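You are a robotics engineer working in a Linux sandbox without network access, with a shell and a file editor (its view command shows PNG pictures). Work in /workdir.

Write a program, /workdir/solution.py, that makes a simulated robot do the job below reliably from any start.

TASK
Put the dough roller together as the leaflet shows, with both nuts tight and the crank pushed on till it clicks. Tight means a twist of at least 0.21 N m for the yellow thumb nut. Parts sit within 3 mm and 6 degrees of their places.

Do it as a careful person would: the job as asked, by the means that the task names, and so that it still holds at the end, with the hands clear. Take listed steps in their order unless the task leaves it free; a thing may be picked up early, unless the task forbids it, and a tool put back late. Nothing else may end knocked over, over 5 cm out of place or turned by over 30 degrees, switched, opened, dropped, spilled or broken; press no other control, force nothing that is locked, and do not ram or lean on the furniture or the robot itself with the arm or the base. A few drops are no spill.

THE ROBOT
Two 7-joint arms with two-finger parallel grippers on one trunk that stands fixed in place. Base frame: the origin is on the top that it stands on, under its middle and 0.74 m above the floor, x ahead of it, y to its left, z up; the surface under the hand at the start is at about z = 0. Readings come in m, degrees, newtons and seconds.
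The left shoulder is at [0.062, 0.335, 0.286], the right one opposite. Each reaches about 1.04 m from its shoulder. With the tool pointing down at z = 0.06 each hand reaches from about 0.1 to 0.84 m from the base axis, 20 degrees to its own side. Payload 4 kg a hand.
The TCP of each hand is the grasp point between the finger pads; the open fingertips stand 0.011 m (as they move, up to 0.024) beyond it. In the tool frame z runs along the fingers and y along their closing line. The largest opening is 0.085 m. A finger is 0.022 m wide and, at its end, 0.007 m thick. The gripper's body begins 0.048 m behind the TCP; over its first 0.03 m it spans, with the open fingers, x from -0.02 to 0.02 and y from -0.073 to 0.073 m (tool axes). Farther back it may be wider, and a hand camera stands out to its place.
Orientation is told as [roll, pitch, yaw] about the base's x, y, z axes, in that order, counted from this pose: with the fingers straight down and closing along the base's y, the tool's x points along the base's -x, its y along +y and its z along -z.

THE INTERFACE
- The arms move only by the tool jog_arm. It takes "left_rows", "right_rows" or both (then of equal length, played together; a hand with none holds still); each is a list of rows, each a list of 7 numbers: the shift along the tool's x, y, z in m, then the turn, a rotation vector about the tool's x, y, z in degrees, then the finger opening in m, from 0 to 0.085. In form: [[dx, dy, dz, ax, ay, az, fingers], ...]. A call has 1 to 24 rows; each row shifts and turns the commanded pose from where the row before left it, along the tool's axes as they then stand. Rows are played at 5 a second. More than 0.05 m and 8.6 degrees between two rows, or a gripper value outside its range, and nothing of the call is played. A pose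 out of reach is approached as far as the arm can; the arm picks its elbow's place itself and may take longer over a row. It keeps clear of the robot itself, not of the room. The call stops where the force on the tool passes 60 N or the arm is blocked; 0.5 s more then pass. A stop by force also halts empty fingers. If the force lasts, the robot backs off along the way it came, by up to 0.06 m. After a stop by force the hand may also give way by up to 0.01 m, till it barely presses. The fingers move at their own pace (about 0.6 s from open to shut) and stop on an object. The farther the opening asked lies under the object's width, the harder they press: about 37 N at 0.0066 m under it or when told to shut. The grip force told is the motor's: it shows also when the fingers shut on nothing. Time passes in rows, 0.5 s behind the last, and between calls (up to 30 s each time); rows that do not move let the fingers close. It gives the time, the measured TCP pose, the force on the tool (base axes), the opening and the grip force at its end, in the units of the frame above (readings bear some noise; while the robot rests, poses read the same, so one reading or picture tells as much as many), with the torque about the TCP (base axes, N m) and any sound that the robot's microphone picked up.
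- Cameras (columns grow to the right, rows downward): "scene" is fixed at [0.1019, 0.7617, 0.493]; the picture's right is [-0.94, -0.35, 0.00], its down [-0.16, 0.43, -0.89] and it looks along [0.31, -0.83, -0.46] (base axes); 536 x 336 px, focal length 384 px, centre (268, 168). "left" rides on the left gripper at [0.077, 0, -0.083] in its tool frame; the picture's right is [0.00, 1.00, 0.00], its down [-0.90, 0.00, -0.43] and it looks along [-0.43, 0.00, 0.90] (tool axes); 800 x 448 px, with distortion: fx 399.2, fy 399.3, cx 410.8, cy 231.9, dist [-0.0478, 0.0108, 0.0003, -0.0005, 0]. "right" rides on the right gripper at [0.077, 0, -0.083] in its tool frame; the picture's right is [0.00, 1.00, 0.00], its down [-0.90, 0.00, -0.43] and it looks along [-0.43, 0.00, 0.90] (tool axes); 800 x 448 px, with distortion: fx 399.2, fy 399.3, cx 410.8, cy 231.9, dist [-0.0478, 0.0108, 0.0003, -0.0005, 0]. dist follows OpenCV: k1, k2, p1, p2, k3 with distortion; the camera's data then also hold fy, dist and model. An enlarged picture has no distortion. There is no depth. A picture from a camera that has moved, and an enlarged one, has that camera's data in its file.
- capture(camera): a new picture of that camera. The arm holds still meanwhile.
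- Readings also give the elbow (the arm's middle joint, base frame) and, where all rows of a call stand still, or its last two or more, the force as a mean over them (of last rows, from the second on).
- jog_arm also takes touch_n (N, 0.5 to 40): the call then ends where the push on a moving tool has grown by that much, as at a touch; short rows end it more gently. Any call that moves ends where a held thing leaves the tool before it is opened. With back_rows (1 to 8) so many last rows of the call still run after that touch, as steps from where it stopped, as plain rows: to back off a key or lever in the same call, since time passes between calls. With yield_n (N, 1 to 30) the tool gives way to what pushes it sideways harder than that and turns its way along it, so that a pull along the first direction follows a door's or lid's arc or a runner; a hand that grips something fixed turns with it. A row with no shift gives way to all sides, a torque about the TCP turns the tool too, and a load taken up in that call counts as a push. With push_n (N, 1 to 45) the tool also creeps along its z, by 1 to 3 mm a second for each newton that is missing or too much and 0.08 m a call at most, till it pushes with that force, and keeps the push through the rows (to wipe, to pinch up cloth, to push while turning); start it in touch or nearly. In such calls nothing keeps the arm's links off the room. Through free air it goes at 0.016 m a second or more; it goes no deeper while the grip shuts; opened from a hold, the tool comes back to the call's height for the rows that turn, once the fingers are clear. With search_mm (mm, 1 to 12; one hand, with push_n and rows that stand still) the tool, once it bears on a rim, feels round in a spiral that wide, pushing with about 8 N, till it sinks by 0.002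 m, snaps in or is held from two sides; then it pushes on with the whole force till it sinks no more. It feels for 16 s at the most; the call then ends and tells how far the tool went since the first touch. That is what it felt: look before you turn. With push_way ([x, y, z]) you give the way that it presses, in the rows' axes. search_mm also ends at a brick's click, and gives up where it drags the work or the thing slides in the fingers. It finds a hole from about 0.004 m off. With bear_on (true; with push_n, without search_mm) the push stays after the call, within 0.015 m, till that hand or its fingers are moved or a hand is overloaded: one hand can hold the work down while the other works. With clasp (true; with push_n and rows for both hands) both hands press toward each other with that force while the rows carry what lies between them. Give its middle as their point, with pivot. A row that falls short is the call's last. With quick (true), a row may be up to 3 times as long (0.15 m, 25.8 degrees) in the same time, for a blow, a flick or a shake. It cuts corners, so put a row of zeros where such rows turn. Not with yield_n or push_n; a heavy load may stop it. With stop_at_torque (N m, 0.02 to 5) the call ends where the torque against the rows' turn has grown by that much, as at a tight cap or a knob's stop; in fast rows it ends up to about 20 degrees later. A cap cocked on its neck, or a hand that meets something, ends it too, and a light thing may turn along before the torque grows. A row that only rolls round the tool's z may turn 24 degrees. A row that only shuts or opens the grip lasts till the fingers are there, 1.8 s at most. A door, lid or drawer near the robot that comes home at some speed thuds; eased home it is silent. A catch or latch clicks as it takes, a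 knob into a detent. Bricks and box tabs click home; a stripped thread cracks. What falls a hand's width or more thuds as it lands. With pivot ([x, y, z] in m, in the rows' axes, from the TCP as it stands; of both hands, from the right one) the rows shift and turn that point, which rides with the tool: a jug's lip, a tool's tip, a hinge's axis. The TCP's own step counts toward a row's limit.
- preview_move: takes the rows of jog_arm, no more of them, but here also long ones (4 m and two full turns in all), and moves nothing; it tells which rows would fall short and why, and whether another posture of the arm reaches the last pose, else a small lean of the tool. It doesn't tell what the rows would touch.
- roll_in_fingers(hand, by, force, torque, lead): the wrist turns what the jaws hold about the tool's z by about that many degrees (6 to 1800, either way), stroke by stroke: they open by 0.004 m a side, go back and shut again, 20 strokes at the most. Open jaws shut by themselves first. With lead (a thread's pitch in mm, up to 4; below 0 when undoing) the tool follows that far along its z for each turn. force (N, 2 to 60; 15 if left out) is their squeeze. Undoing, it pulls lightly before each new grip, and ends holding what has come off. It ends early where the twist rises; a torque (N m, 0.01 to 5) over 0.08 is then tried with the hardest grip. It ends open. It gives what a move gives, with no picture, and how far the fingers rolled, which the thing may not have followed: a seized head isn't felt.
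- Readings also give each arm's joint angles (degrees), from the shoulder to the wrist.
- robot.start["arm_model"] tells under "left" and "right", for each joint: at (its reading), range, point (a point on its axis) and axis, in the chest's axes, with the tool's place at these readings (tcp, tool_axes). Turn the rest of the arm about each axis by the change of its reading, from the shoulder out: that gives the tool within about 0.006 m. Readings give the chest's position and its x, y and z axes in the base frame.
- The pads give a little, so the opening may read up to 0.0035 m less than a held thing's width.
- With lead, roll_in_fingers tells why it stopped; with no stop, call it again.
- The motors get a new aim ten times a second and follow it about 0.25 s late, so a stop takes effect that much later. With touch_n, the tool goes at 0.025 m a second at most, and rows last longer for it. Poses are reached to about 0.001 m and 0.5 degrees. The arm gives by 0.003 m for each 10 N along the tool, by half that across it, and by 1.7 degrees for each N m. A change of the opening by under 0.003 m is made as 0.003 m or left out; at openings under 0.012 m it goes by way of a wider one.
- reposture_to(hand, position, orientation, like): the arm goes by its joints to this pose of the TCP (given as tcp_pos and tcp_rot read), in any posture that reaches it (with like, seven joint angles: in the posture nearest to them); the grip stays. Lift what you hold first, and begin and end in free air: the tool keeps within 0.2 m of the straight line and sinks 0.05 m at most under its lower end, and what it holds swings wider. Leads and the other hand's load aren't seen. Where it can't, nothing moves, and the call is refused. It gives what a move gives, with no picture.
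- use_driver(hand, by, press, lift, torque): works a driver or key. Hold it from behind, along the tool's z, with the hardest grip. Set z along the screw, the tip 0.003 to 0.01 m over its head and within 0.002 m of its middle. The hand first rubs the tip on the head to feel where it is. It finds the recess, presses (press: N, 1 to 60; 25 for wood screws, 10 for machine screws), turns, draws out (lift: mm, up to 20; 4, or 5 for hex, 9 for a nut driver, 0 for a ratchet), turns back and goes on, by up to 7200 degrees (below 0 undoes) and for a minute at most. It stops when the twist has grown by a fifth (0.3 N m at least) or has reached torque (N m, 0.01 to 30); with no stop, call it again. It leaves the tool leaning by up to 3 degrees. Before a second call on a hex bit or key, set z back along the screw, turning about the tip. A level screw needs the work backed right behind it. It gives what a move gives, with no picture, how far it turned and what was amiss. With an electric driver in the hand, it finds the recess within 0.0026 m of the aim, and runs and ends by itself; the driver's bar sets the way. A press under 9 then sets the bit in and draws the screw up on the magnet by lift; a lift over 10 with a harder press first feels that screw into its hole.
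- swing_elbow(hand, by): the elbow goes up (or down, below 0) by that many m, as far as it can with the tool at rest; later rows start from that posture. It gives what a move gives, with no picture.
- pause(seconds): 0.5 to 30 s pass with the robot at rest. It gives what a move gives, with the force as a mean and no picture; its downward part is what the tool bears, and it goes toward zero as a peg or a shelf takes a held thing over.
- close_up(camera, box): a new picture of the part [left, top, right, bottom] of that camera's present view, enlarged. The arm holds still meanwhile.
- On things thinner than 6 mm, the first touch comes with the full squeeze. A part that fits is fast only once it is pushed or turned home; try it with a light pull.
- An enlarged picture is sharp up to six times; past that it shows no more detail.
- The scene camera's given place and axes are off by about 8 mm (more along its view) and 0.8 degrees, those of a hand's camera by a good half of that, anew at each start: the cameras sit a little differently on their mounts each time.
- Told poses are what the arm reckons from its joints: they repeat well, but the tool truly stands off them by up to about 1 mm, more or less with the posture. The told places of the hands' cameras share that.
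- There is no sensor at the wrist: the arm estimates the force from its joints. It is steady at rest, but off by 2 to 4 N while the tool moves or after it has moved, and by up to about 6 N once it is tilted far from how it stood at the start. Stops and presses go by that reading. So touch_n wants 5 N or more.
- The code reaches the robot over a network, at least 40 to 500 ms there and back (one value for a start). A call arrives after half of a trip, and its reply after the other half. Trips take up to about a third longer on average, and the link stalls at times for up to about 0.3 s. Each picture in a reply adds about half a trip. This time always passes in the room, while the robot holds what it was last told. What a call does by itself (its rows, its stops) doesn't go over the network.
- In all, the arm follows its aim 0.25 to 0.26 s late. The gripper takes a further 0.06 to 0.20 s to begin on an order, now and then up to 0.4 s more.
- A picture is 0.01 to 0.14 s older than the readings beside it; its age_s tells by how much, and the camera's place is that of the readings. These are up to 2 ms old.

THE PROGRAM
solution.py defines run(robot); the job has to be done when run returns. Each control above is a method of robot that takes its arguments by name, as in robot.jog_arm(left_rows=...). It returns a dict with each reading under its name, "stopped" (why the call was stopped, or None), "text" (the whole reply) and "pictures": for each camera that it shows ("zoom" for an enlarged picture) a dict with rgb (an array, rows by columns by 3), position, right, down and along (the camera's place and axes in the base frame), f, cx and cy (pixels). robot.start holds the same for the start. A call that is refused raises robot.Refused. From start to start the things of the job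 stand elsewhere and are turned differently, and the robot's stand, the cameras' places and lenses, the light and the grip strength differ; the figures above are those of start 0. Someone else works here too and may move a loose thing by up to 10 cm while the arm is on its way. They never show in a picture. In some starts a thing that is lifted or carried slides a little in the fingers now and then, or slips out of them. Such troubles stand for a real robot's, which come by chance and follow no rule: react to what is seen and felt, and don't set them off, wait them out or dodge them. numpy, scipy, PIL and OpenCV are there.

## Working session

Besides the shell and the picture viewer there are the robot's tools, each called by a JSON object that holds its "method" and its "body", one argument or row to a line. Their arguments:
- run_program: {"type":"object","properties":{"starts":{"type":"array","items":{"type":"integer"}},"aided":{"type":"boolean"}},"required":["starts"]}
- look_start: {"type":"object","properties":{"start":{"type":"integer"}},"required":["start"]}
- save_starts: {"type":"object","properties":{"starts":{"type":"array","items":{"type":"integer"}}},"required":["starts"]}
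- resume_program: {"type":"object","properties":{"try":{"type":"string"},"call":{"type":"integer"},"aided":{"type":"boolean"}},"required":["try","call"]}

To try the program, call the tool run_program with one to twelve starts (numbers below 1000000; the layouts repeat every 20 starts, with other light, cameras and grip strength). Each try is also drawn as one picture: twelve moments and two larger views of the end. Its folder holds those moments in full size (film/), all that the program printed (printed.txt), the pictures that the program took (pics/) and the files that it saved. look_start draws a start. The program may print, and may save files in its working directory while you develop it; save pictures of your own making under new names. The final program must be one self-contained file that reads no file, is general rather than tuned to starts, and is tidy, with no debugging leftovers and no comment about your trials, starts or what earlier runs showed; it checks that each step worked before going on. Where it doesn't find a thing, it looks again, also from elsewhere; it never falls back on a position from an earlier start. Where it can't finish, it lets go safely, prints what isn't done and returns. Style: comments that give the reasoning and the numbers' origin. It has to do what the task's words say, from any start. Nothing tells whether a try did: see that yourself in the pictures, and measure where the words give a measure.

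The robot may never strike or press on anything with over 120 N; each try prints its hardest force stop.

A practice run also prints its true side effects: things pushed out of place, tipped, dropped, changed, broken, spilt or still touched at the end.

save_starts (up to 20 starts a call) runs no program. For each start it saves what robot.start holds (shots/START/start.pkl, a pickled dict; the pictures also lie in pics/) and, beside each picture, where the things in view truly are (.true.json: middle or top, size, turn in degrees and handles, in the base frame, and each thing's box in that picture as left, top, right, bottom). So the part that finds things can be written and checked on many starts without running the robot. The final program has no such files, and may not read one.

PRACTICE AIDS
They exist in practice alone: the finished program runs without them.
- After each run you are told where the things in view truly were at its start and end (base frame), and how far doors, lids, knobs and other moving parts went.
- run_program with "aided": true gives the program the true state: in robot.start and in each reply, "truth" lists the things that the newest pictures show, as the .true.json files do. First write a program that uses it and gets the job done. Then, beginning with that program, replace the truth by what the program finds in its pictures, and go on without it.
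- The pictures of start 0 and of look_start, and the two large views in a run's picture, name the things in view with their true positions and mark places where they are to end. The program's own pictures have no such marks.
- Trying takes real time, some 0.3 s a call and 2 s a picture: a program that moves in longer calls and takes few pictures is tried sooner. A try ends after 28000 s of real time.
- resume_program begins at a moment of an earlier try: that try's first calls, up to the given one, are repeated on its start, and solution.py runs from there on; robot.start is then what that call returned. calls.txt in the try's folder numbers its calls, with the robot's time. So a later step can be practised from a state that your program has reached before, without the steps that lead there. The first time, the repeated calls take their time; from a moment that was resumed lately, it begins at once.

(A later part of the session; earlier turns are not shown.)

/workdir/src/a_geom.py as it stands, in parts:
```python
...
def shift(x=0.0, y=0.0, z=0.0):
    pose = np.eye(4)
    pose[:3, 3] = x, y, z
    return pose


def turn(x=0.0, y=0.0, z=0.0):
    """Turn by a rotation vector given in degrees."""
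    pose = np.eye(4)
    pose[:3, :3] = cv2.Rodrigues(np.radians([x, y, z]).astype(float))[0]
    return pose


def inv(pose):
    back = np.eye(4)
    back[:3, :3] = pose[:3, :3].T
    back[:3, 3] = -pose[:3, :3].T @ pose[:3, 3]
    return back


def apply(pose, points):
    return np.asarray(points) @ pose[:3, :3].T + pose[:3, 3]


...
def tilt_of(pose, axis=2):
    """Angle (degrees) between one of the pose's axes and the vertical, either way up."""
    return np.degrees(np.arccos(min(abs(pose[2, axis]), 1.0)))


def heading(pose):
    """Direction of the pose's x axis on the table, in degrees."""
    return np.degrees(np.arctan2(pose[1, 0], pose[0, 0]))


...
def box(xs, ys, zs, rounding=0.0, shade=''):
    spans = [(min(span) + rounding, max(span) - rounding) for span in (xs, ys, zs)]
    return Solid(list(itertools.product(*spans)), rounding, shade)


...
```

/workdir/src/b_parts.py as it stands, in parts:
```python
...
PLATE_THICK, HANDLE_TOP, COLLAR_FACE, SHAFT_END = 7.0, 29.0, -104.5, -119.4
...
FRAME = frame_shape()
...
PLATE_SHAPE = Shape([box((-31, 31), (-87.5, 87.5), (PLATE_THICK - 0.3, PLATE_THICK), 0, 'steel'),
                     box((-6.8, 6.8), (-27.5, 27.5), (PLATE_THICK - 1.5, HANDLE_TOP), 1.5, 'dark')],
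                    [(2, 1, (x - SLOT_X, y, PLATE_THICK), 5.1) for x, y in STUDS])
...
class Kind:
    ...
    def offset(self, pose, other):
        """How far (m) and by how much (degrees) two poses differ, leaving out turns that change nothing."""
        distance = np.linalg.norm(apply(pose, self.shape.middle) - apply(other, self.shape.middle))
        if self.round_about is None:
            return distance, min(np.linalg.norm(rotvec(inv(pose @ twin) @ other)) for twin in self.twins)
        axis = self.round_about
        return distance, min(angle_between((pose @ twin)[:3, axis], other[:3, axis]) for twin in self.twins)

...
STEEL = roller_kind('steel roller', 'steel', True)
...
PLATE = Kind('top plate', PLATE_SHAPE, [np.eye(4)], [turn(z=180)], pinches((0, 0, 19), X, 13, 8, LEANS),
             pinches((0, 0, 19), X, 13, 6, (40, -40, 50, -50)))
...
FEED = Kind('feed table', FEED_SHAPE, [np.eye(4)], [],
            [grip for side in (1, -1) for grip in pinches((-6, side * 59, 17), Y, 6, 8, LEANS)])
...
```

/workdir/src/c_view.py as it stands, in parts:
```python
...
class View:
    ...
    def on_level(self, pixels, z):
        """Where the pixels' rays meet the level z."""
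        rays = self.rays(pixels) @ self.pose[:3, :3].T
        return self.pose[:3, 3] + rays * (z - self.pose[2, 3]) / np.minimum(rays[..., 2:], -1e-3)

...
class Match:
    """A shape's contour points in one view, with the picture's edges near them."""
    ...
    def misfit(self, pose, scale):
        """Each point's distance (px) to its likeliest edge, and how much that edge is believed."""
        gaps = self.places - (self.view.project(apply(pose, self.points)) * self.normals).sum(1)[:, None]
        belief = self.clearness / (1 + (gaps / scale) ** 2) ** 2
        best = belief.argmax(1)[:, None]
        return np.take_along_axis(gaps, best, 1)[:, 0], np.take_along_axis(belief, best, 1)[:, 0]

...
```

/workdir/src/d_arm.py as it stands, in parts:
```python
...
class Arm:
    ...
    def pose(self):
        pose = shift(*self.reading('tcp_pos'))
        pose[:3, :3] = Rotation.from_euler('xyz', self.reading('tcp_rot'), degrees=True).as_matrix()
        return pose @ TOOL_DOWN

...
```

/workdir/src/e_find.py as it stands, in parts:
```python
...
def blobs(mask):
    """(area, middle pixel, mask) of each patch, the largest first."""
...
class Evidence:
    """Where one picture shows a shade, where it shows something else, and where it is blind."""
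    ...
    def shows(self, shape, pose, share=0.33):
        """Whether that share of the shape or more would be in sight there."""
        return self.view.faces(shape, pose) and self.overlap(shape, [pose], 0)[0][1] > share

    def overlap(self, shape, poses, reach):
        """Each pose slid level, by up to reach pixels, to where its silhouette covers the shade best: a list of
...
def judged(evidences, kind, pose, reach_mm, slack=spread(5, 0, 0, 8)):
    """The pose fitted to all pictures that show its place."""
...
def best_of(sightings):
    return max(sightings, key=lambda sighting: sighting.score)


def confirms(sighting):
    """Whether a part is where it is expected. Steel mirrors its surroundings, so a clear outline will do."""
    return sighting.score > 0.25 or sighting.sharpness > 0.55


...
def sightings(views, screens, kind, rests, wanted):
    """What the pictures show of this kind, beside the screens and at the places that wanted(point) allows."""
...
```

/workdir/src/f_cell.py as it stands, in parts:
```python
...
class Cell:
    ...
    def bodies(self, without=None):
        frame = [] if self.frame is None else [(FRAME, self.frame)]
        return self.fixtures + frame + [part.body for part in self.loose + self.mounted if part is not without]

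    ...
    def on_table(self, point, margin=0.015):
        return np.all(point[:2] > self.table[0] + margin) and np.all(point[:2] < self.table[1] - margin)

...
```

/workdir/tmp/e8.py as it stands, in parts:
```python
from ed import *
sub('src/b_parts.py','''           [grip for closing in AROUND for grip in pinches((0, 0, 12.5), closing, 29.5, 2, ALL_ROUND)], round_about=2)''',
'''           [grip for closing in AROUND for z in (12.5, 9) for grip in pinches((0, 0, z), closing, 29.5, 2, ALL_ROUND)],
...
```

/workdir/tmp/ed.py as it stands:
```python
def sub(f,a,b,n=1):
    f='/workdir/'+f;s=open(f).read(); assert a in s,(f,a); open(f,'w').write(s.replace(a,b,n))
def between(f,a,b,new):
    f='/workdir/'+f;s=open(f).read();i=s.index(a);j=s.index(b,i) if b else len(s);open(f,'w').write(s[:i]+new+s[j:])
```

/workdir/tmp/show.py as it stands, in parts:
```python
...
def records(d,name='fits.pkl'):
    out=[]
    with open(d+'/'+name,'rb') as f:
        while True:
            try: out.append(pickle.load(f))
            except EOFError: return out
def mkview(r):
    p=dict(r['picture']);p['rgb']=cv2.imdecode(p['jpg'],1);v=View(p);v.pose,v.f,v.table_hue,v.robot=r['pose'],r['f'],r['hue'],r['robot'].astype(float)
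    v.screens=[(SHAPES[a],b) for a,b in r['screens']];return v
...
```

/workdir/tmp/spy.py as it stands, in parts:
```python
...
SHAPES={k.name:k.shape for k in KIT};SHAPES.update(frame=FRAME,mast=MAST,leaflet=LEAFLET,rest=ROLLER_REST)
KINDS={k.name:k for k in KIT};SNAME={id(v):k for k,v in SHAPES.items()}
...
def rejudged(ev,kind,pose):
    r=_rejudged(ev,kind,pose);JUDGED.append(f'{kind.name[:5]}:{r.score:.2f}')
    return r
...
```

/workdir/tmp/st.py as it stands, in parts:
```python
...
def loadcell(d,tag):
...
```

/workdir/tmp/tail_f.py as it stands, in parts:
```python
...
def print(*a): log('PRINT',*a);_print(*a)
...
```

View /workdir/tmp/a.png

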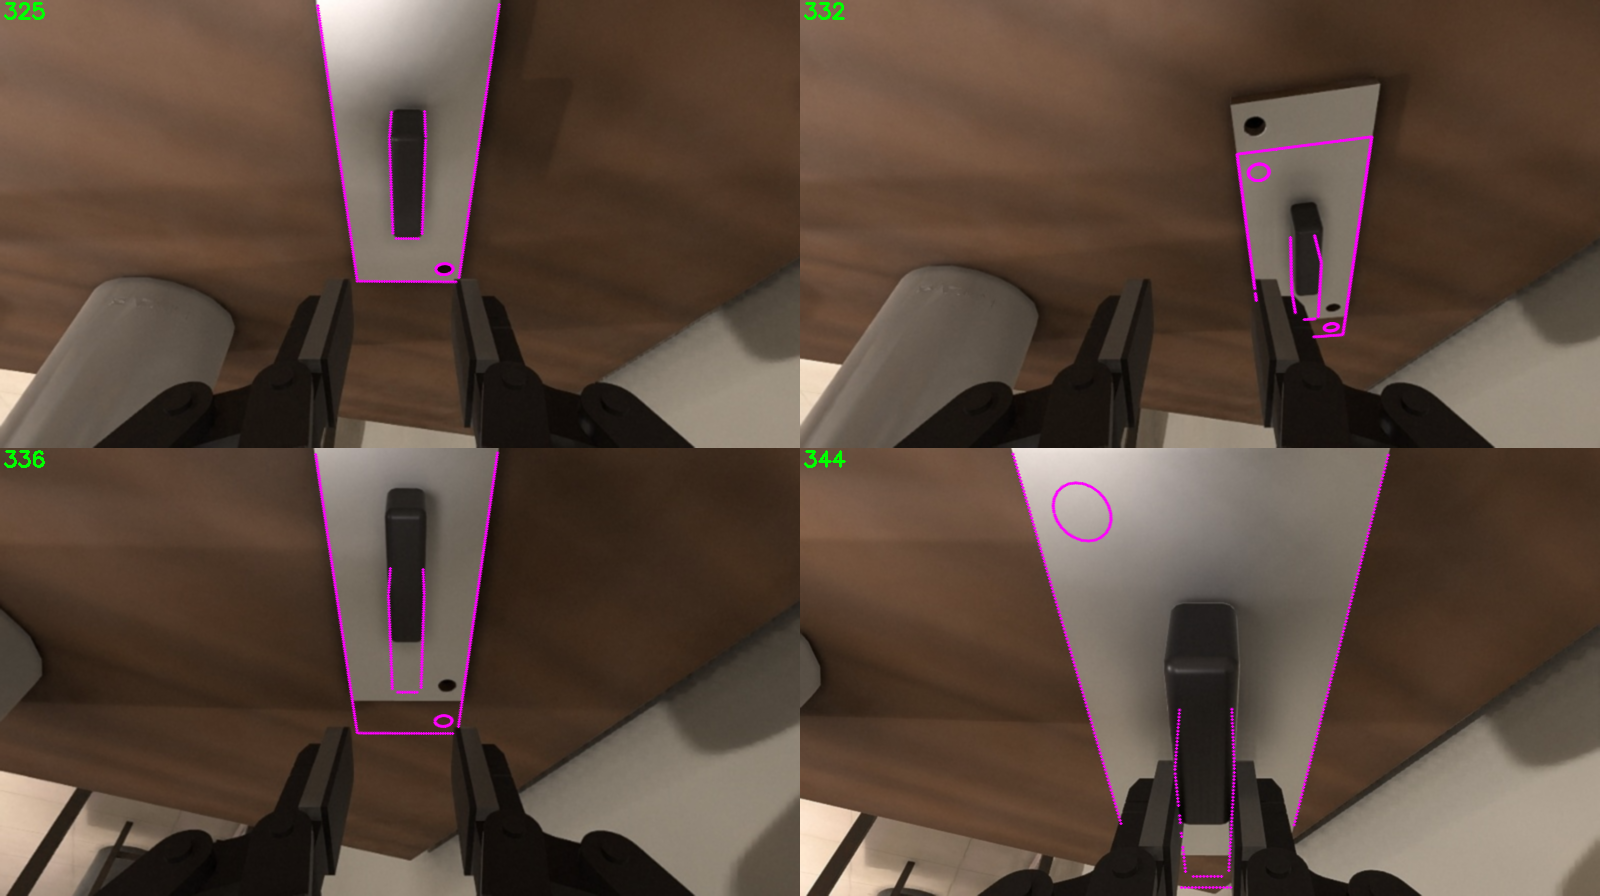

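```bash
cd /workdir && cat src/e_find.py; cat tmp/show.py; cat tmp/st.py; cat tmp/ins
```

```text
# ---------------------------------------------------------------- finding things by colour and outline

def hues(rgb):
    """Red and blue against green, as logarithms: shade cancels out, and a colour cast only shifts them."""
    logs = np.log(rgb + 8)
    return logs[..., [0, 2]] - logs[..., 1:2]


def table_hue(views):
    """The brown table fills most of the upper half of a picture from above."""
    return np.median(np.vstack([hues(view.rgb[60:280:3, 100:700:3]).reshape(-1, 2) for view in views]), axis=0)


NEUTRAL = {'white', 'steel', 'dark'}


def colour_masks(view):
    """Which pixels have each shade. The limits lie in the gaps between the materials' hues, taken from the table's."""
    red, blue = np.moveaxis(hues(view.rgb) - view.table_hue, -1, 0)
    masks = {'green': (red < -0.32) & (blue < 0.22), 'blue': (blue > 0.3) & (red < -0.05),
             'red': (red > 0.28) & (blue > -0.35), 'yellow': (blue < -0.14) & (red + 0.45 * blue < -0.19),
             'table': (np.abs(red) < 0.12) & (np.abs(red + blue) < 0.09)}
    masks['yellow'] &= ~masks['green']
    masks['wood'] = (red + blue < -0.13) & (blue < -0.1) & ~masks['yellow'] & ~masks['green']
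    masks['steel'] = masks['dark'] = (red < -0.11) & (red > -0.32) & (blue > -0.06) & (blue < 0.3)
    # Even in shadow, white is brighter than 0.7 of the table; the dark handles are not.
    brightness = view.rgb[..., 1]
    masks['white'] = masks['steel'] & (brightness > 0.7 * np.median(np.append(brightness[masks['table']], 0)))
    return masks


def blobs(mask):
    """(area, middle pixel, mask) of each patch, the largest first."""
    mask = cv2.morphologyEx(mask.astype(np.uint8), cv2.MORPH_OPEN, np.ones((3, 3), np.uint8))
    mask = cv2.morphologyEx(mask, cv2.MORPH_CLOSE, np.ones((5, 5), np.uint8))
    _, labels, stats, middles = cv2.connectedComponentsWithStats(mask)
    for label in 1 + np.argsort(-stats[1:, cv2.CC_STAT_AREA]):
        yield stats[label, cv2.CC_STAT_AREA], middles[label], labels == label


class Stencil:
    """A shape's silhouette and a thin ring round it, drawn coarsely, to be laid over a colour mask."""

    def __init__(self, view, shape, pose, scale, shades):
        polygons = list(view.polygons(shape, pose))
        self.corner = np.floor(np.min([polygon.min(0) for polygon, _ in polygons], axis=0) * scale) - 4
        size = (np.max([polygon.max(0) for polygon, _ in polygons], axis=0) * scale - self.corner + 5).astype(int)
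        whole = filled([polygon * scale - self.corner for polygon, _ in polygons], size)
        self.inner = filled([polygon * scale - self.corner for polygon, shade in polygons if shade in shades], size)
        self.ring = cv2.dilate(whole, np.ones((7, 7), np.uint8)) - cv2.dilate(whole, np.ones((3, 3), np.uint8))


class Evidence:
    """Where one picture shows a shade, where it shows something else, and where it is blind."""

    def __init__(self, view, shade, screens):
        if view.masks is None:
            view.masks, view.robot_mask = colour_masks(view), view.paint_robot(0.002)
        view.screens = screens
        self.shades = NEUTRAL if shade in NEUTRAL else {shade}
        # The shade counts even over a known thing, unless that thing may have the same shade.
        covered, alike = (cv2.dilate(mask, np.ones((5, 5), np.uint8)) | view.robot_mask > 0
                          for mask in view.paint(screens, self.shades | {''}))
        self.view, self.mask = view, view.masks[shade] & ~alike
        blind = covered & ~self.mask
        self.layers = np.dstack([self.mask, ~blind]).astype(np.float32)

    def shows(self, shape, pose, share=0.33):
        """Whether that share of the shape or more would be in sight there."""
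        return self.view.faces(shape, pose) and self.overlap(shape, [pose], 0)[0][1] > share

    def overlap(self, shape, poses, reach):
        """Each pose slid level, by up to reach pixels, to where its silhouette covers the shade best: a list of
        (intersection over union, share in sight, pose)."""
        view = self.view
        depth = apply(inv(view.pose) @ poses[0], shape.middle)[2]
        # Some 50 cells across the shape are enough, and quick.
        scale = min(1.0, 25 * depth / (view.f * shape.radius))
        small = cv2.resize(self.layers, None, fx=scale, fy=scale, interpolation=cv2.INTER_AREA)
        reach, results = int(reach * scale), []
        for pose in poses:
            stencil = Stencil(view, shape, pose, scale, self.shades)
            cut = np.array([[1, 0, reach - stencil.corner[0]], [0, 1, reach - stencil.corner[1]]], np.float32)
            window = cv2.warpAffine(small, cut, np.add(stencil.inner.shape[::-1], 2 * reach), flags=cv2.INTER_NEAREST)
            hit, seen, spilt = (cv2.matchTemplate(np.ascontiguousarray(window[..., layer]), kernel.astype(np.float32), cv2.TM_CCORR)
                                for layer, kernel in ((0, stencil.inner), (1, stencil.inner), (0, stencil.ring)))
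            area = max(float(stencil.inner.sum()), 1.0)
            # Hidden stretches count a little against a place, or a speck at the picture's rim would do.
            score = hit / (seen + 2 * spilt + 0.2 * (area - seen))
            row, column = np.unravel_index(score.argmax(), score.shape)
            middle = apply(pose, shape.middle)
            moved = view.on_level(view.project(middle) + np.array([column - reach, row - reach]) / scale, middle[2])
            results.append((score[row, column], seen[row, column] / area, shift(*(moved - middle)) @ pose))
        return results


# score (0..1) is for colour and outline together, sharpness for the outline alone.
Sighting = collections.namedtuple('Sighting', 'score sharpness kind pose')


def judged(evidences, kind, pose, reach_mm, slack=spread(5, 0, 0, 8)):
    """The pose fitted to all pictures that show its place."""
    shape = kind.shape
    evidences = [each for each in evidences if each.shows(shape, pose)]
    if not evidences:
        return Sighting(0.0, 0.0, kind, pose)
    pose, sharpness = fit([each.view for each in evidences], shape, pose, slack, reach_mm, 150)
    overlaps, seen = np.array([each.overlap(shape, [pose], 0)[0][:2] for each in evidences]).T
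    return Sighting(np.average(overlaps, weights=seen ** 2 + 1e-6) * np.sqrt(sharpness * seen.max()), sharpness, kind, pose)


def best_of(sightings):
    return max(sightings, key=lambda sighting: sighting.score)


def confirms(sighting):
    """Whether a part is where it is expected. Steel mirrors its surroundings, so a clear outline will do."""
    return sighting.score > 0.25 or sighting.sharpness > 0.55


def rejudged(evidences, kind, pose):
    """The best sighting about a pose. A fit may settle on a neighbouring edge, so it is begun from all round."""
    middle = shift(*apply(pose, kind.shape.middle))
    # From afar the feed table and the steel roller look much the same either way round.
    poses = [pose] + [middle @ turn(z=180) @ inv(middle) @ pose] * (kind in (FEED, STEEL))
    best = best_of(judged(evidences, kind, pose, 6) for pose in poses)
    if best.score < 0.68:
        nudges = [shift(*turn(z=heading(pose) + angle)[:3, 0] * 0.006) for angle in range(0, 360, 90)]
        best = best_of([best] + [judged(evidences, kind, nudge @ pose, 4) for nudge in nudges for pose in poses])
    return best


def slanted(evidences, sighting):
    """A fallen roller may lie higher or aslant, across its stand: the best sighting of that sort, if clearly better."""
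    slack = spread(6, 8, 0, 8)
    slack[3:, 3] = sighting.pose[:3, 0] * np.radians(6)
    best = best_of(judged(evidences, sighting.kind, raised(sighting.pose, by) @ turn(x=slant), 8, slack)
                   for by in (0, 0.012) for slant in (0, 8, -8, 16, -16))
    return best if best.sharpness > sighting.sharpness + 0.05 and best.score > sighting.score else sighting


def guesses(evidence, kind, rests, pixel, reach):
    """The likelier ways for a part of this kind to lie at that pixel."""
    trials = []
    for rest in rests:
        middle = apply(rest, kind.shape.middle)
        spot = evidence.view.on_level(pixel, middle[2])
        poses = [shift(*spot[:2]) @ turn(z=yaw) @ shift(*-middle[:2]) @ rest for yaw in kind.headings(rest)]
        found = sorted(evidence.overlap(kind.shape, poses, reach), key=lambda result: -result[0])
        trials += found[:4 if rest is kind.rests[0] else 2]
    least = max(0.3, max(overlap for overlap, _, _ in trials) - 0.15)
    found = [judged([evidence], kind, pose, 3 + 40 * kind.shape.radius) for overlap, _, pose in trials if overlap > least]
    least = max([0.2] + [0.7 * sighting.score for sighting in found])
    return [sighting for sighting in found if sighting.score > least]


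def sightings(views, screens, kind, rests, wanted):
    """What the pictures show of this kind, beside the screens and at the places that wanted(point) allows."""
    evidences, single = [Evidence(view, kind.shade, screens) for view in views], []
    for evidence in evidences:
        for area, pixel, _ in itertools.takewhile(lambda blob: blob[0] > 40, blobs(evidence.mask)):
            view = evidence.view
            spot = view.on_level(pixel, 0.015)
            size = view.f * kind.shape.radius / max(apply(inv(view.pose), spot)[2], 0.05)
            # A silhouette covers from an eighth to most of the circle round its shape; patches may run together.
            if 0.2 < area / size ** 2 < 12 and wanted(spot):
                single += guesses(evidence, kind, rests, pixel, max(0.5 * size, np.sqrt(area) - size))
    # A second picture settles what one leaves open, such as a roller's height or a corner taken for a block.
    tried = []
    for sighting in sorted(single, key=lambda sighting: -sighting.score):
        if not any(kind.same(sighting.pose, pose, 0.005, 10) for pose in tried):
            tried.append(sighting.pose)
    found = [judged(evidences, kind, pose, 3) for pose in tried]
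    return [each for each in found if each.score > 0.25 and wanted(apply(each.pose, kind.shape.middle))]


def find_frame(view, shape=FRAME):
    """The frame is the largest green thing; shape includes what has been mounted on it."""
    evidence = Evidence(view, 'green', [])
    for area, pixel, _ in blobs(evidence.mask):
        if area > 3000:
            poses = [shift(*view.on_level(pixel, 0.03)[:2]) @ turn(z=yaw) for yaw in range(0, 360, 10)]
            for _ in range(2):
                poses = [pose for _, _, pose in sorted(evidence.overlap(shape, poses, 40), key=lambda r: -r[0])[:6]]
            pose, quality = max((fit([view], shape, pose, spread(10, 6, 0.6, 5), 12) for pose in poses), key=lambda r: r[1])
            return levelled(pose) if quality > 0.45 else None
        break
    return None


def find_leaflet(view):
    """The leaflet is the large pale patch beyond the parts; its lower edge tells where it stands."""
    mask = colour_masks(view)['steel'] & (view.paint_robot(0.008) == 0)
    for area, _, patch in blobs(mask):
        if area < 4000:
            break
        columns = np.flatnonzero(patch.any(0))
        lowest = patch.shape[0] - 1 - patch[::-1, columns].argmax(0)
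        edge = view.on_level(np.column_stack([columns, lowest]), 0.003)[:, :2]
        # The longest straight stretch of the patch's near rim, tried for every degree of heading.
        best = None
        for yaw in range(-30, 31):
            local = edge @ turn(z=yaw)[:2, :2]
            on_line = local[np.abs(local[:, 0] - np.percentile(local[:, 0], 5)) < 0.004]
            if best is None or len(on_line) > len(best[1]):
                best = yaw, on_line
        yaw, line = best
        if abs(np.ptp(line[:, 1]) - 2 * LEAFLET.half[1]) < 0.02:
            pose = turn(z=yaw) @ shift(line[:, 0].mean(), (line[:, 1].min() + line[:, 1].max()) / 2, 0.003)
            return pose @ turn(y=LEAFLET_LEAN)
    return None


def table_limits(views):
    """(lowest, highest) x and y of the table's top, as far as the pictures show it."""
    xs, ys = np.arange(-0.2, 0.9, 0.005), np.arange(-0.9, 0.9, 0.005)
    grid = np.stack(np.meshgrid(xs, ys, [0.0], indexing='ij'), -1)[:, :, 0]
    brown = np.zeros(grid.shape[:2], bool)
    for view in views:
        pixels = view.project(grid)
        mask = colour_masks(view)['table'] & (view.paint_robot(0.002) == 0)
        brown |= view.inside(pixels) & (view.sample(mask.astype(np.float32), pixels) > 0.5)
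    # Opening with a 35 mm square drops specks and stripes of like colour; the table is the largest patch left.
    _, _, top = next(blobs(cv2.morphologyEx(brown.astype(np.uint8), cv2.MORPH_OPEN, np.ones((7, 7), np.uint8))))
    rows, columns = xs[top.sum(1) > 30], ys[top.sum(0) > 30]
    return np.array([[rows[0], columns[0]], [rows[-1], columns[-1]]])
# show.py rundir cols n1 n2 ... | -list
from dev import *
KINDS={k.name:k for k in KIT}
SHAPES={k.name:k.shape for k in KIT};SHAPES.update(frame=FRAME,mast=MAST,leaflet=LEAFLET,rest=ROLLER_REST)
def records(d,name='fits.pkl'):
    out=[]
    with open(d+'/'+name,'rb') as f:
        while True:
            try: out.append(pickle.load(f))
            except EOFError: return out
def mkview(r):
    p=dict(r['picture']);p['rgb']=cv2.imdecode(p['jpg'],1);v=View(p);v.pose,v.f,v.table_hue,v.robot=r['pose'],r['f'],r['hue'],r['robot'].astype(float)
    v.screens=[(SHAPES[a],b) for a,b in r['screens']];return v
def overlay(rs,scale=1):
    im=None
    for i,r in enumerate(rs):
        v=mkview(r)
        if im is not None: v.rgb=im[:,:,::-1].astype(np.float32)
        im=draw(v,[(SHAPES[a],b) for a,b in r['bodies'] if v.faces(SHAPES[a],b) or a=='frame'],1,col=(0,255,255) if r['tag']=='frame' else (255,0,255))
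    cv2.putText(im,str(rs[0]['n']),(3,18),0,.7,(0,255,0),2)
    return cv2.resize(im,None,fx=scale,fy=scale,interpolation=cv2.INTER_AREA) if scale!=1 else im
if __name__=='__main__':
    R=records(sys.argv[1]);cols=int(sys.argv[2]);ims=[]
    for n in sys.argv[3:]:
        rs=[r for r in R if r['n']==int(n)];last={r['tag']:r for r in rs}
        ims.append(overlay(list(last.values())))
    sheet(ims,cols)
# load a snapshot offline
from show import *
class R: Refused=Exception
def loadcell(d,tag):
    with open(d+'/states.pkl','rb') as f:
        while True:
            t,st=pickle.load(f)
            if t==tag:break
    r=R();r.start=st['start'];c=Cell(r);c.reading=dict(st['start'])
    c.frame=st['frame'];c.set_table(st['table']);c.fixtures=[(SHAPES[a],b) for a,b in st['fixtures']]
    c.loose=[Part(KINDS[a],b) for a,b in st['loose']];c.mounted=[Part(KINDS[a],b) for a,b in st['mounted']]
    for a,(o,h,r) in zip(c.arms,st['arms']): a.optics,a.table_hue,a.order=Optics(*o),h,r;put(a,a.park)
    return c
def put(a,T,w=.04):
    r=a.cell.reading;r[a.name+'_tcp_pos']=T[:3,3];r[a.name+'_tcp_rot']=Rotation.from_matrix((T@TOOL_DOWN)[:3,:3]).as_euler('xyz',degrees=True);r[a.name+'_joint angles']=a.solve(T);r[a.name+'_grip_width']=w
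def P(p,r):
    T=shift(*np.array(p)/1000);T[:3,:3]=Rotation.from_euler('xyz',r,degrees=True).as_matrix();return T@TOOL_DOWN
#!/bin/bash
for d in "$@"; do echo "== $d"; grep -E '^(INSPECT|PRINT|EXAMINE)|VIEW' $d/log.txt | sed -E "s/array//g; s/ frame \[.*//; s/ +/ /g; s/[][(),]//g" | awk '/VIEW/{v=v" "$3"+"$4; next} {print $0, v; v=""}' | sed 's/^INSPECT //' | cut -c1-150; done
```

```bash
cd /workdir && ls -d runs/*/ | tr '\n' ' ' | sed 's/runs\///g'; echo; tmp/ins runs/02[0-4]_* 2>/dev/null | grep -v -e '^PRINT' -e '^EXAMINE' | grep -e None -e '==' | cut -c1-100; tmp/ins runs/02[0-4]_* 2>/dev/null | grep -v -e '^PRINT' -e '^EXAMINE' -e '==' | awk '{k=$1" "$2; n=0; for(i=1;i<=NF;i++) if($i ~ /\+/){split($i,a,"+"); v=a[1]+a[2]; s[k]=s[k]" "sprintf("%.1f",v)}} END{for(k in s) print k, s[k]}'; cat tmp/dev.py | head -40
```

```text
002_start0/ 003_start0/ 004_start0/ 005_start0/ 006_start20/ 006_start21/ 007_start0/ 008_start0/ 009_start22/ 010_start23/ 010_start25/ 010_start27/ 010_start30/ 010_start31/ 010_start34/ 010_start36/ 010_start37/ 010_start39/ 010_start41/ 011_start0/ 011_start16/ 011_start19/ 011_start8/ 012_start0/ 012_start12/ 012_start19/ 013_start12/ 014_start12/ 015_start12/ 016_start12/ 017_start12/ 018_start12/ 019_start12/ 020_start100/ 020_start101/ 020_start102/ 020_start103/ 021_start104/ 021_start105/ 021_start106/ 022_start107/ 022_start108/ 023_start107/ 023_start109/ 023_start110/ 023_start111/ 024_start110/ 024_start112/ 024_start113/ 024_start114/ 
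== runs/020_start100
== runs/020_start101
== runs/020_start102
== runs/020_start103
crank None  0.25+0.53 0.25+0.53 0.26+0.56
== runs/021_start104
== runs/021_start105
== runs/021_start106
== runs/022_start107
== runs/022_start108
== runs/023_start107
== runs/023_start109
blue block None  0.0+0.0 0.0+0.0 0.0+0.0
== runs/023_start110
thumb nut None  0.0+0.0 0.0+0.1 0.0+0.0
== runs/023_start111
== runs/024_start110
== runs/024_start112
top plate None  0.01+0.14 0.0+0.0 0.01+0.17
== runs/024_start113
== runs/024_start114
crank -0.82  0.9
crank -1.56  1.0
crank -1.83  0.9
crank -1.47  0.8
feed table  1.2 1.1 1.1 0.0 1.5 1.1 1.1 0.0 1.6 1.2 1.1 1.2
top plate  1.5 1.5 1.5 1.5 1.3 1.3 1.5 1.3 0.2 0.0 0.2 1.5 1.5
red block  1.7 1.7 1.6 1.7 1.6 1.6 1.7 1.7 1.6 1.6 1.7 1.7 1.6 1.6 1.7 1.7 1.6 1.7 1.7 1.7 1.7 1.7 1.6
white block  1.7 1.6 1.7 1.6 1.7 1.3 1.6 1.6 1.7 1.6 1.7 1.3 1.5 1.6 1.2 1.3 1.6 1.3 1.7 1.6 1.6 1.4 1.7 1.4
wooden roller  1.5 1.6 1.6 1.3 1.6 1.5 1.5 1.5 1.6 1.4 1.4
steel roller  1.1 0.9 1.1 0.9 0.0 1.0 0.9 0.9 0.9 1.0 1.0 1.0 1.0
crank None  0.8 0.8 0.8
thumb nut  1.5 1.4 1.5 1.5 1.5 1.5 1.5 1.5 1.5 1.4 1.4 0.0 0.1 0.0 1.5 1.3 1.5 1.4 1.4 1.5 1.5 1.5 1.5 1.5
blue block  1.7 1.6 1.7 1.6 1.6 1.5 1.7 1.6 0.0 0.0 0.0 1.7 1.7 1.6 1.6 1.6 1.7 1.5 1.6 1.6 1.7 1.7 1.6 1.7 1.7
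crank -1.33  0.8
crank -0.17  0.8
crank -1.15  0.9 0.8 0.9
import sys,glob,pickle,json,os
for _f in sorted(glob.glob('/workdir/src/*.py')):exec(compile(open(_f).read(),_f,'exec'))
np.set_printoptions(precision=3,suppress=True,linewidth=200)
def loadpic(f): return list(pickle.load(open(f,'rb'))['pictures'].values())[0]
def draw(v,bodies,scale=1,crop=None,col=(255,0,255)):
    im=np.clip(v.rgb,0,255).astype(np.uint8)[:,:,::-1]
    P=[]
    for sh,T in bodies:
        p,n=outline(v,sh,T,600)
        if len(p):P.append(v.project(apply(T,p)))
    P=np.vstack(P) if P else np.zeros((0,2))
    o=np.zeros(2)
    if crop and len(P):
        c=(P.min(0)+P.max(0))/2;r=(P.max(0)-P.min(0)).max()*.65;scale=crop/2/r;o=c-r
        im=cv2.warpAffine(im,np.array([[scale,0,-o[0]*scale],[0,scale,-o[1]*scale]]),(crop,crop),flags=cv2.INTER_CUBIC)
    else: im=cv2.warpAffine(im,np.array([[scale,0,0],[0,scale,0.]]),(int(im.shape[1]*scale),int(im.shape[0]*scale)))
    for q in (P-o)*scale: cv2.circle(im,(int(q[0]*8),int(q[1]*8)),7,col,-1,cv2.LINE_AA,3)
    return im
def sheet(ims,c,out='/workdir/tmp/a.png'):
    H=max(i.shape[0] for i in ims);W=max(i.shape[1] for i in ims)
    o=[np.pad(i,((0,H-i.shape[0]),(0,W-i.shape[1]),(0,0))) for i in ims]
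    while len(o)%c:o.append(np.zeros((H,W,3),np.uint8))
    m=np.vstack([np.hstack(o[i:i+c]) for i in range(0,len(o),c)])
    if m.shape[1]>1900: m=cv2.resize(m,None,fx=1900/m.shape[1],fy=1900/m.shape[1],interpolation=cv2.INTER_AREA)
    cv2.imwrite(out,m)
def dimfit(make,dims,groups,free,reaches=(6,4,3,2.5,2.5),camslack=None,verbose=True):
    """groups: list of [views,pose,slack]; each group has own pose. dims dict; free names"""
    dims=dict(dims)
    for reach in reaches:
        sh=make(**dims);shs={k:make(**{**dims,k:dims[k]+.1}) for k in free}
        n=len(free)+6*len(groups);N=np.zeros((n,n));b=np.zeros(n);N[:len(free),:len(free)]=np.eye(len(free))/4
        q=[]
        for gi,g in enumerate(groups):
            views,T,sl=g;o=len(free)+6*gi;N[o:o+6,o:o+6]+=np.eye(6)
            for v in views:
                m=Match(v,sh,T,reach,600)
                if not len(m.points):continue
                gap,bel=m.misfit(T,reach*.4);px=v.project(apply(T,m.points));q.append(m.misfit(T,1.5)[1].mean())
                J=np.zeros((len(px),n));J[:,o:o+6]=m.gradient(T)@sl
                from scipy.spatial import cKDTree
```

```bash
cd /workdir && cat > tmp/t40.py <<'E'
from st import *
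d='runs/024_start112'
R=records(d);c=loadcell(d,'s8')
for n in (332,336,325):
    r=[r for r in R if r['n']==n][-1];v=mkview(r)
    screens=[b for b in c.bodies() if b[0] is not PLATE.shape]
    ev=Evidence(v,'steel',screens)
    print(n)
    for area,pixel,_ in itertools.takewhile(lambda b:b[0]>40,blobs(ev.mask)):
        spot=v.on_level(pixel,.015);size=v.f*PLATE.shape.radius/max(apply(inv(v.pose),spot)[2],.05)
        print(' blob',area,pixel,spot,round(area/size**2,2),c.on_table(spot))
    for s in sorted(sightings([v],screens,PLATE,PLATE.rests,c.on_table),key=lambda s:-s.score): print('  ',round(s.score,2),round(s.sharpness,2),s.pose[:3,3]*1000,round(heading(s.pose)))
    if n==332: im=np.clip(v.rgb,0,255).astype(np.uint8)[:,:,::-1].copy();im[ev.mask]=(255,0,255);cv2.imwrite('tmp/a.png',im)
E
cd tmp && cd .. && python3 tmp/t40.py
```

```text
332
 blob 24680 [506.404 188.928] [ 0.251 -0.492  0.015] 0.67 True
 blob 24527 [728.391 361.644] [ 0.161 -0.748  0.015] 1.78 False
 blob 3777 [397.129 431.758] [-0.087 -0.555  0.015] 0.51 False
 blob 1108 [ 13.302 377.829] [-0.084 -0.203  0.015] 0.09 False
   0.42 0.39 [ 191.95  -525.263   -0.   ] 120
336
 blob 44620 [705.809 322.612] [ 0.184 -0.755  0.015] 2.2 False
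 blob 37462 [406.14 114.91] [ 0.216 -0.511  0.015] 0.66 True
 blob 7293 [ 99.515 394.247] [-0.147 -0.412  0.015] 0.62 False
 blob 5377 [400.196 425.196] [-0.081 -0.672  0.015] 0.6 False
 blob 5212 [ 25.671 372.286] [-0.129 -0.36   0.015] 0.37 False
 blob 149 [115.691 416.678] [-0.199 -0.426  0.015] 0.02 False
   0.44 0.8 [ 214.082 -512.39    -0.   ] 120
325
 blob 40451 [407.482 126.113] [ 0.272 -0.432  0.015] 0.74 True
 blob 21522 [731.245 369.818] [ 0.166 -0.74   0.015] 1.47 False
 blob 2721 [393.874 435.953] [-0.073 -0.549  0.015] 0.34 False
 blob 842 [ 10.829 386.727] [-0.08  -0.208  0.015] 0.07 False
   0.44 0.53 [ 265.36  -434.692   -0.   ] 111
```

View /workdir/tmp/a.png

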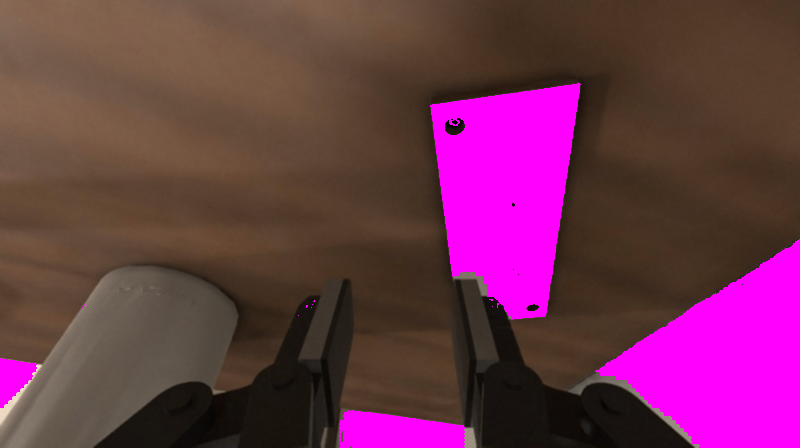

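```bash
cd /workdir && cp -r src bak/ctx7a && cat tmp/ed.py && cat > tmp/t41.py <<'E'
# recorded views: global search and misplaced starts against the accepted poses
from st import *
import time,multiprocessing as mp
def work(d):
    out=[];R=records(d)
    try:c=loadcell(d,'s0')
    except Exception: return out
    for r in R:
        if r['tag']!='notice' or r['pose'][2,3]>.3: continue
        v=mkview(r)
        for i,(name,T) in enumerate(r['bodies']):
            k=KINDS[name]
            if k.shape.radius<.045 or (d.endswith('112') and r['n'] in(332,336)): continue
            screens=c.fixtures+[(FRAME,c.frame)]+[(SHAPES[a],b) for j,(a,b) in enumerate(r['bodies']) if j!=i]
            ev=Evidence(v,k.shade,screens)
            if not ev.shows(k.shape,T,.55): continue
            ref=judged([ev],k,T,3)
            if ref.score<.25 and ref.sharpness<.55: continue
            t0=time.process_time()
            f=sightings([v],screens,k,k.rests[:1],lambda p:np.linalg.norm((p-T[:3,3])[:2])<.09)
            t1=time.process_time()
            g=k.offset(best_of(f).pose,T) if f else None
            e=[]
            ax=np.eye(3)[k.shape.half[:2].argmax()]
            for off in(0,-.028,-.014,.014,.028):
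                s=rejudged([ev],k,T@shift(*ax*off));e.append(round(k.offset(s.pose,T)[0]*1000) if confirms(s) else -1)
            out.append((d[-3:],r['n'],name,round(ref.score,2),round(ref.sharpness,2),g and (round(g[0]*1000),round(g[1])),e,t1-t0,(time.process_time()-t1)/5))
    return out
if __name__=='__main__':
    res=sum(mp.Pool(2).map(work,sorted(glob.glob('runs/02[1-9]_*')),1),[])
    for name in sorted({r[2] for r in res}):
        rs=[r for r in res if r[2]==name];E=np.array([r[6] for r in rs])
        print(name,len(rs),'global none',sum(r[5] is None for r in rs),'wrong',sum(r[5] is not None and (r[5][0]>6 or r[5][1]>10) for r in rs),'| true start wrong',(E[:,0]>5).sum(),'| slid: wrong',(E[:,1:]>5).sum(),'rejected',(E[:,1:]<0).sum(),'of',E[:,1:].size,'t',np.mean([r[7] for r in rs]).round(2),np.mean([r[8] for r in rs]).round(2))
    if len(sys.argv)>1:
        for r in res:
            if max(r[6])>5 or (r[5] and (r[5][0]>6 or r[5][1]>10)): print(*r[:7])
E
time OMP_NUM_THREADS=1 python3 tmp/t41.py
```

```text
def sub(f,a,b,n=1):
    f='/workdir/'+f;s=open(f).read(); assert a in s,(f,a); open(f,'w').write(s.replace(a,b,n))
def between(f,a,b,new):
    f='/workdir/'+f;s=open(f).read();i=s.index(a);j=s.index(b,i) if b else len(s);open(f,'w').write(s[:i]+new+s[j:])multiprocessing.pool.RemoteTraceback: 
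"""
Traceback (most recent call last):
  File "/workdir/tmp/t41.py", line 5, in work
    out=[];R=records(d)
             ~~~~~~~^^^
  File "/workdir/tmp/show.py", line 7, in records
    with open(d+'/'+name,'rb') as f:
         ~~~~^^^^^^^^^^^^^^^^^
FileNotFoundError: [Errno 2] No such file or directory: 'runs/022_start107/fits.pkl'
"""

The above exception was the direct cause of the following exception:

Traceback (most recent call last):
  File "/workdir/tmp/t41.py", line 30, in <module>
    res=sum(mp.Pool(2).map(work,sorted(glob.glob('runs/02[1-9]_*')),1),[])
            ~~~~~~~~~~~~~~^^^^^^^^^^^^^^^^^^^^^^^^^^^^^^^^^^^^^^^^^^^^
FileNotFoundError: [Errno 2] No such file or directory: 'runs/022_start107/fits.pkl'

real	1m1.962s
user	1m58.376s
sys	0m0.826s
```

```bash
cd /workdir && sed -i "s/out=\[\];R=records(d)/out=[]/; s/try:c=loadcell(d,'s0')/try:c=loadcell(d,'s0');R=records(d)/" tmp/t41.py && time OMP_NUM_THREADS=1 python3 tmp/t41.py
```

```text
crank 30 global none 11 wrong 1 | true start wrong 1 | slid: wrong 29 rejected 85 of 120 t 0.09 0.07
feed table 53 global none 0 wrong 21 | true start wrong 5 | slid: wrong 173 rejected 4 of 212 t 0.17 0.13
steel roller 39 global none 7 wrong 15 | true start wrong 0 | slid: wrong 136 rejected 10 of 156 t 0.17 0.18
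top plate 45 global none 3 wrong 27 | true start wrong 0 | slid: wrong 176 rejected 2 of 180 t 0.12 0.07
wooden roller 21 global none 4 wrong 14 | true start wrong 1 | slid: wrong 69 rejected 10 of 84 t 0.13 0.08
real	1m16.554s
user	2m27.953s
sys	0m0.821s
```

```bash
cd /workdir && cat > tmp/e1.py <<'E'
from ed import *
between('src/e_find.py','def rejudged','def slanted','''def improved(evidences, sighting):
    """A fit may settle on a neighbouring edge, and a long part's sides fit even where it is misplaced along them. So
    the fit is begun again from all round, for as long as that does better."""
    kind, radius = sighting.kind, sighting.kind.shape.radius
    for _ in range(5):
        if sighting.score > 0.68 and radius < 0.04:
            break
        ways = [sighting.pose[:3, axis] * [side, side, 0] for axis in range(3) for side in (1, -1)
                if tilt_of(sighting.pose, axis) > 45]
        starts = [shift(*way * by) @ sighting.pose for way in ways for by in (0.007, 0.017, 0.028) if by < 0.6 * radius]
        best = best_of(judged(evidences, kind, start, 5) for start in starts)
        if best.score < sighting.score + 0.01:
            break
        sighting = best
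    return sighting


def rejudged(evidences, kind, pose):
    """The best sighting about a pose."""
    middle = shift(*apply(pose, kind.shape.middle))
    # From afar the feed table and the steel roller look much the same either way round.
    poses = [pose] + [middle @ turn(z=180) @ inv(middle) @ pose] * (kind in (FEED, STEEL))
    return best_of(improved(evidences, judged(evidences, kind, pose, 6)) for pose in poses)


''')
sub('src/e_find.py','''        found = sorted(evidence.overlap(kind.shape, poses, reach), key=lambda result: -result[0])
        trials += found[:4 if rest is kind.rests[0] else 2]
''','''        # From near by a silhouette changes as it is slid, so the better ones are drawn and slid anew.
        for keep in (8, 6, 4 if rest is kind.rests[0] else 2):
            found = sorted(evidence.overlap(kind.shape, poses, reach), key=lambda result: -result[0])[:keep]
            poses = [pose for _, _, pose in found]
        trials += found
''')
sub('src/e_find.py','''    found = [judged(evidences, kind, pose, 3) for pose in tried]
''','''    found = sorted((judged(evidences, kind, pose, 3) for pose in tried), key=lambda sighting: -sighting.score)
    found[:2] = [improved(evidences, sighting) for sighting in found[:2]]
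''')
sub('src/b_parts.py','''                     box((-6.8, 6.8), (-27.5, 27.5), (PLATE_THICK - 1.5, HANDLE_TOP), 1.5, 'dark')],''','''                     box((-6.3, 6.3), (-27.4, 27.4), (PLATE_THICK, PLATE_THICK + 3), 0, 'dark'),
                     box((-6.8, 6.8), (-27.5, 27.5), (PLATE_THICK - 1.5, HANDLE_TOP), 1.5, 'dark')],''')
E
cd tmp && python3 e1.py && cd .. && time OMP_NUM_THREADS=1 python3 tmp/t41.py v | cut -c1-110 | head -70
```

```text
crank 30 global none 9 wrong 0 | true start wrong 1 | slid: wrong 3 rejected 3 of 120 t 0.31 0.36
feed table 53 global none 0 wrong 5 | true start wrong 6 | slid: wrong 23 rejected 0 of 212 t 0.67 0.79
steel roller 39 global none 3 wrong 11 | true start wrong 17 | slid: wrong 68 rejected 0 of 156 t 0.93 0.99
top plate 45 global none 2 wrong 0 | true start wrong 0 | slid: wrong 3 rejected 0 of 180 t 0.48 0.38
wooden roller 21 global none 2 wrong 0 | true start wrong 1 | slid: wrong 4 rejected 0 of 84 t 0.75 0.46
104 87 wooden roller 0.52 0.63 None [6, 6, 6, 6, 6]
104 582 feed table 0.51 0.64 (6, 180) [0, 0, 2, 0, 6]
104 602 feed table 0.54 0.67 (6, 180) [6, 6, 6, 6, 6]
104 602 crank 0.36 0.55 None [2, 2, 7, 5, 2]
104 688 feed table 0.54 0.68 (0, 0) [6, 0, 6, 0, 1]
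104 688 crank 0.4 0.58 None [0, 0, 1, 7, 1]
104 708 feed table 0.52 0.65 (6, 180) [6, 0, 6, 1, 2]
104 1430 steel roller 0.45 0.55 (2, 0) [0, 30, 2, 0, 0]
104 2044 steel roller 0.44 0.58 (0, 0) [0, 0, 2, 30, 2]
104 2073 steel roller 0.4 0.6 (30, 180) [30, 30, 30, 30, 30]
104 2090 steel roller 0.41 0.59 (33, 180) [30, 30, 30, 30, 0]
104 2094 steel roller 0.45 0.61 (0, 0) [30, 30, 30, 30, 30]
104 2123 steel roller 0.34 0.38 (1, 0) [30, 30, 30, 30, 1]
104 2140 steel roller 0.35 0.37 (33, 180) [30, 30, 30, 30, 1]
105 301 feed table 0.59 0.49 (1, 0) [1, 0, 1, 7, 1]
105 796 steel roller 0.45 0.56 (28, 180) [0, 0, 0, 2, 0]
105 825 steel roller 0.42 0.63 (30, 180) [30, 33, 33, 30, 30]
105 842 steel roller 0.43 0.63 (30, 180) [30, 30, 30, 30, 30]
105 883 steel roller 0.44 0.59 (30, 180) [30, 30, 30, 30, 30]
105 900 steel roller 0.45 0.61 (30, 178) [30, 30, 30, 30, 30]
106 57 steel roller 0.41 0.66 (30, 180) [0, 0, 0, 0, 0]
106 890 steel roller 0.37 0.55 (30, 180) [30, 33, 30, 30, 30]
106 907 steel roller 0.38 0.54 (2, 0) [30, 30, 30, 30, 30]
106 911 steel roller 0.46 0.61 (0, 0) [30, 0, 30, 30, 0]
106 940 steel roller 0.3 0.3 (3, 1) [28, 28, 30, 30, 28]
106 957 steel roller 0.33 0.34 (3, 1) [33, 33, 33, 30, 33]
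109 130 steel roller 0.46 0.58 (10, 1) [0, 0, 30, 3, 3]
109 344 feed table 0.37 0.62 (4, 0) [3, 4, 5, 8, 6]
109 344 top plate 0.32 0.67 None [3, 4, 4, 3, 47]
109 368 feed table 0.37 0.66 (0, 0) [0, 3, 0, 7, 4]
109 372 top plate 0.33 0.63 None [5, 4, 4, 43, 48]
109 372 crank 0.25 0.44 None [10, -1, 14, -1, -1]
109 439 feed table 0.41 0.55 (3, 0) [1, 2, 2, 11, 8]
109 601 feed table 0.52 0.48 (18, 0) [18, 18, 18, 18, 18]
109 681 feed table 0.44 0.33 (9, 0) [9, 9, 10, 10, 9]
109 685 feed table 0.5 0.35 (6, 0) [6, 6, 6, 5, 4]
110 322 steel roller 0.43 0.45 (0, 0) [28, 28, 30, 2, 28]
111 178 steel roller 0.31 0.27 (3, 2) [5, 1, 3, 6, 1]
110 121 steel roller 0.45 0.52 (0, 0) [30, 30, 30, 30, 30]
112 122 steel roller 0.44 0.45 (2, 0) [2, 28, 2, 2, 28]
113 126 steel roller 0.43 0.53 (0, 0) [30, 30, 30, 30, 30]
real	6m11.760s
user	12m5.514s
sys	0m1.486s
```

```bash
cd /workdir && cat > tmp/t42.py <<'E'
from st import *
import multiprocessing as mp
def work(d):
    out=[]
    try:c=loadcell(d,'s0');R=records(d)
    except Exception: return out
    for r in R:
        if r['tag']!='notice': continue
        v=None
        for i,(name,T) in enumerate(r['bodies']):
            k=KINDS[name]
            if k not in(FEED,STEEL): continue
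            v=v or mkview(r)
            screens=c.fixtures+[(FRAME,c.frame)]+[(SHAPES[a],b) for j,(a,b) in enumerate(r['bodies']) if j!=i]
            ev=Evidence(v,k.shade,screens)
            if not ev.shows(k.shape,T,.4): continue
            ref=judged([ev],k,T,3);T=ref.pose
            if not confirms(ref): continue
            B=[Match(v,k.shape,P,3,5000).misfit(P,1.5)[1] for P in(T,T@turn(z=180))]
            out.append((d[-3:],r['n'],name,round(r['pose'][2,3],2),round(ref.score,2),[round((B[0]-t).sum()-(B[1]-t).sum()) for t in(.1,.15,.2,.3)]))
    return out
if __name__=='__main__':
    res=sum(mp.Pool(2).map(work,sorted(glob.glob('runs/02[1-9]_*')),1),[])
    for name in('steel roller','feed table'):
        for near in(0,1):
            rs=[r for r in res if r[2]==name and (r[3]<.3)==near];E=np.array([r[5] for r in rs])
            print(name,near,len(rs));print(np.percentile(E,[0,3,10,25,50,90],axis=0).round())
            print([r[:2]+r[4:] for r in rs if r[5][1]<0][:12])
E
time OMP_NUM_THREADS=1 python3 tmp/t42.py 2>&1 | sed 's/np.float64//g'
```

```text
steel roller 0 146
[[ 0.  3.  3. -2.]
 [ 1.  4.  5.  1.]
 [ 6.  6.  6.  3.]
 [11.  9.  8. 10.]
 [20. 19. 18. 18.]
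 [27. 27. 27. 28.]]
[]
steel roller 1 46
[[-2. -2. -2. -1.]
 [-1. -1. -1. -1.]
 [ 0.  0.  0.  0.]
 [ 4.  6.  8.  7.]
 [14. 17. 18. 20.]
 [32. 32. 34. 34.]]
[('106', 890, np.float32(0.37), [-2, -2, -2, -1]), ('106', 907, np.float32(0.38), [-1, -1, -1, -1])]
feed table 0 198
[[-56. -51. -46. -37.]
 [-42. -38. -33. -24.]
 [ 28.  28.  28.  27.]
 [ 38.  38.  36.  29.]
 [ 60.  57.  56.  56.]
 [ 87.  87.  88.  89.]]
[('104', 196, np.float32(0.55), [-42, -38, -34, -25]), ('104', 351, np.float32(0.57), [-41, -37, -32, -23]), ('104', 408, np.float32(0.52), [-53, -48, -43, -34]), ('104', 568, np.float32(0.57), [-42, -38, -33, -24]), ('104', 873, np.float32(0.52), [-52, -47, -42, -33]), ('104', 936, np.float32(0.58), [-40, -36, -32, -23]), ('104', 1030, np.float32(0.57), [-41, -36, -32, -24]), ('104', 1061, np.float32(0.54), [-56, -51, -46, -37]), ('104', 1111, np.float32(0.52), [-56, -51, -46, -37]), ('104', 1121, np.float32(0.56), [-42, -38, -33, -24]), ('104', 1325, np.float32(0.55), [-42, -37, -33, -24]), ('104', 1343, np.float32(0.57), [-40, -36, -31, -22])]
feed table 1 59
[[-18. -21. -25. -32.]
 [ 14.  13.  12.  11.]
 [ 22.  21.  21.  20.]
 [ 34.  34.  34.  34.]
 [ 73.  74.  74.  74.]
 [142. 143. 144. 145.]]
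[('109', 605, np.float32(0.28), [-18, -21, -25, -32])]
real	0m18.457s
user	0m32.528s
sys	0m0.974s
```

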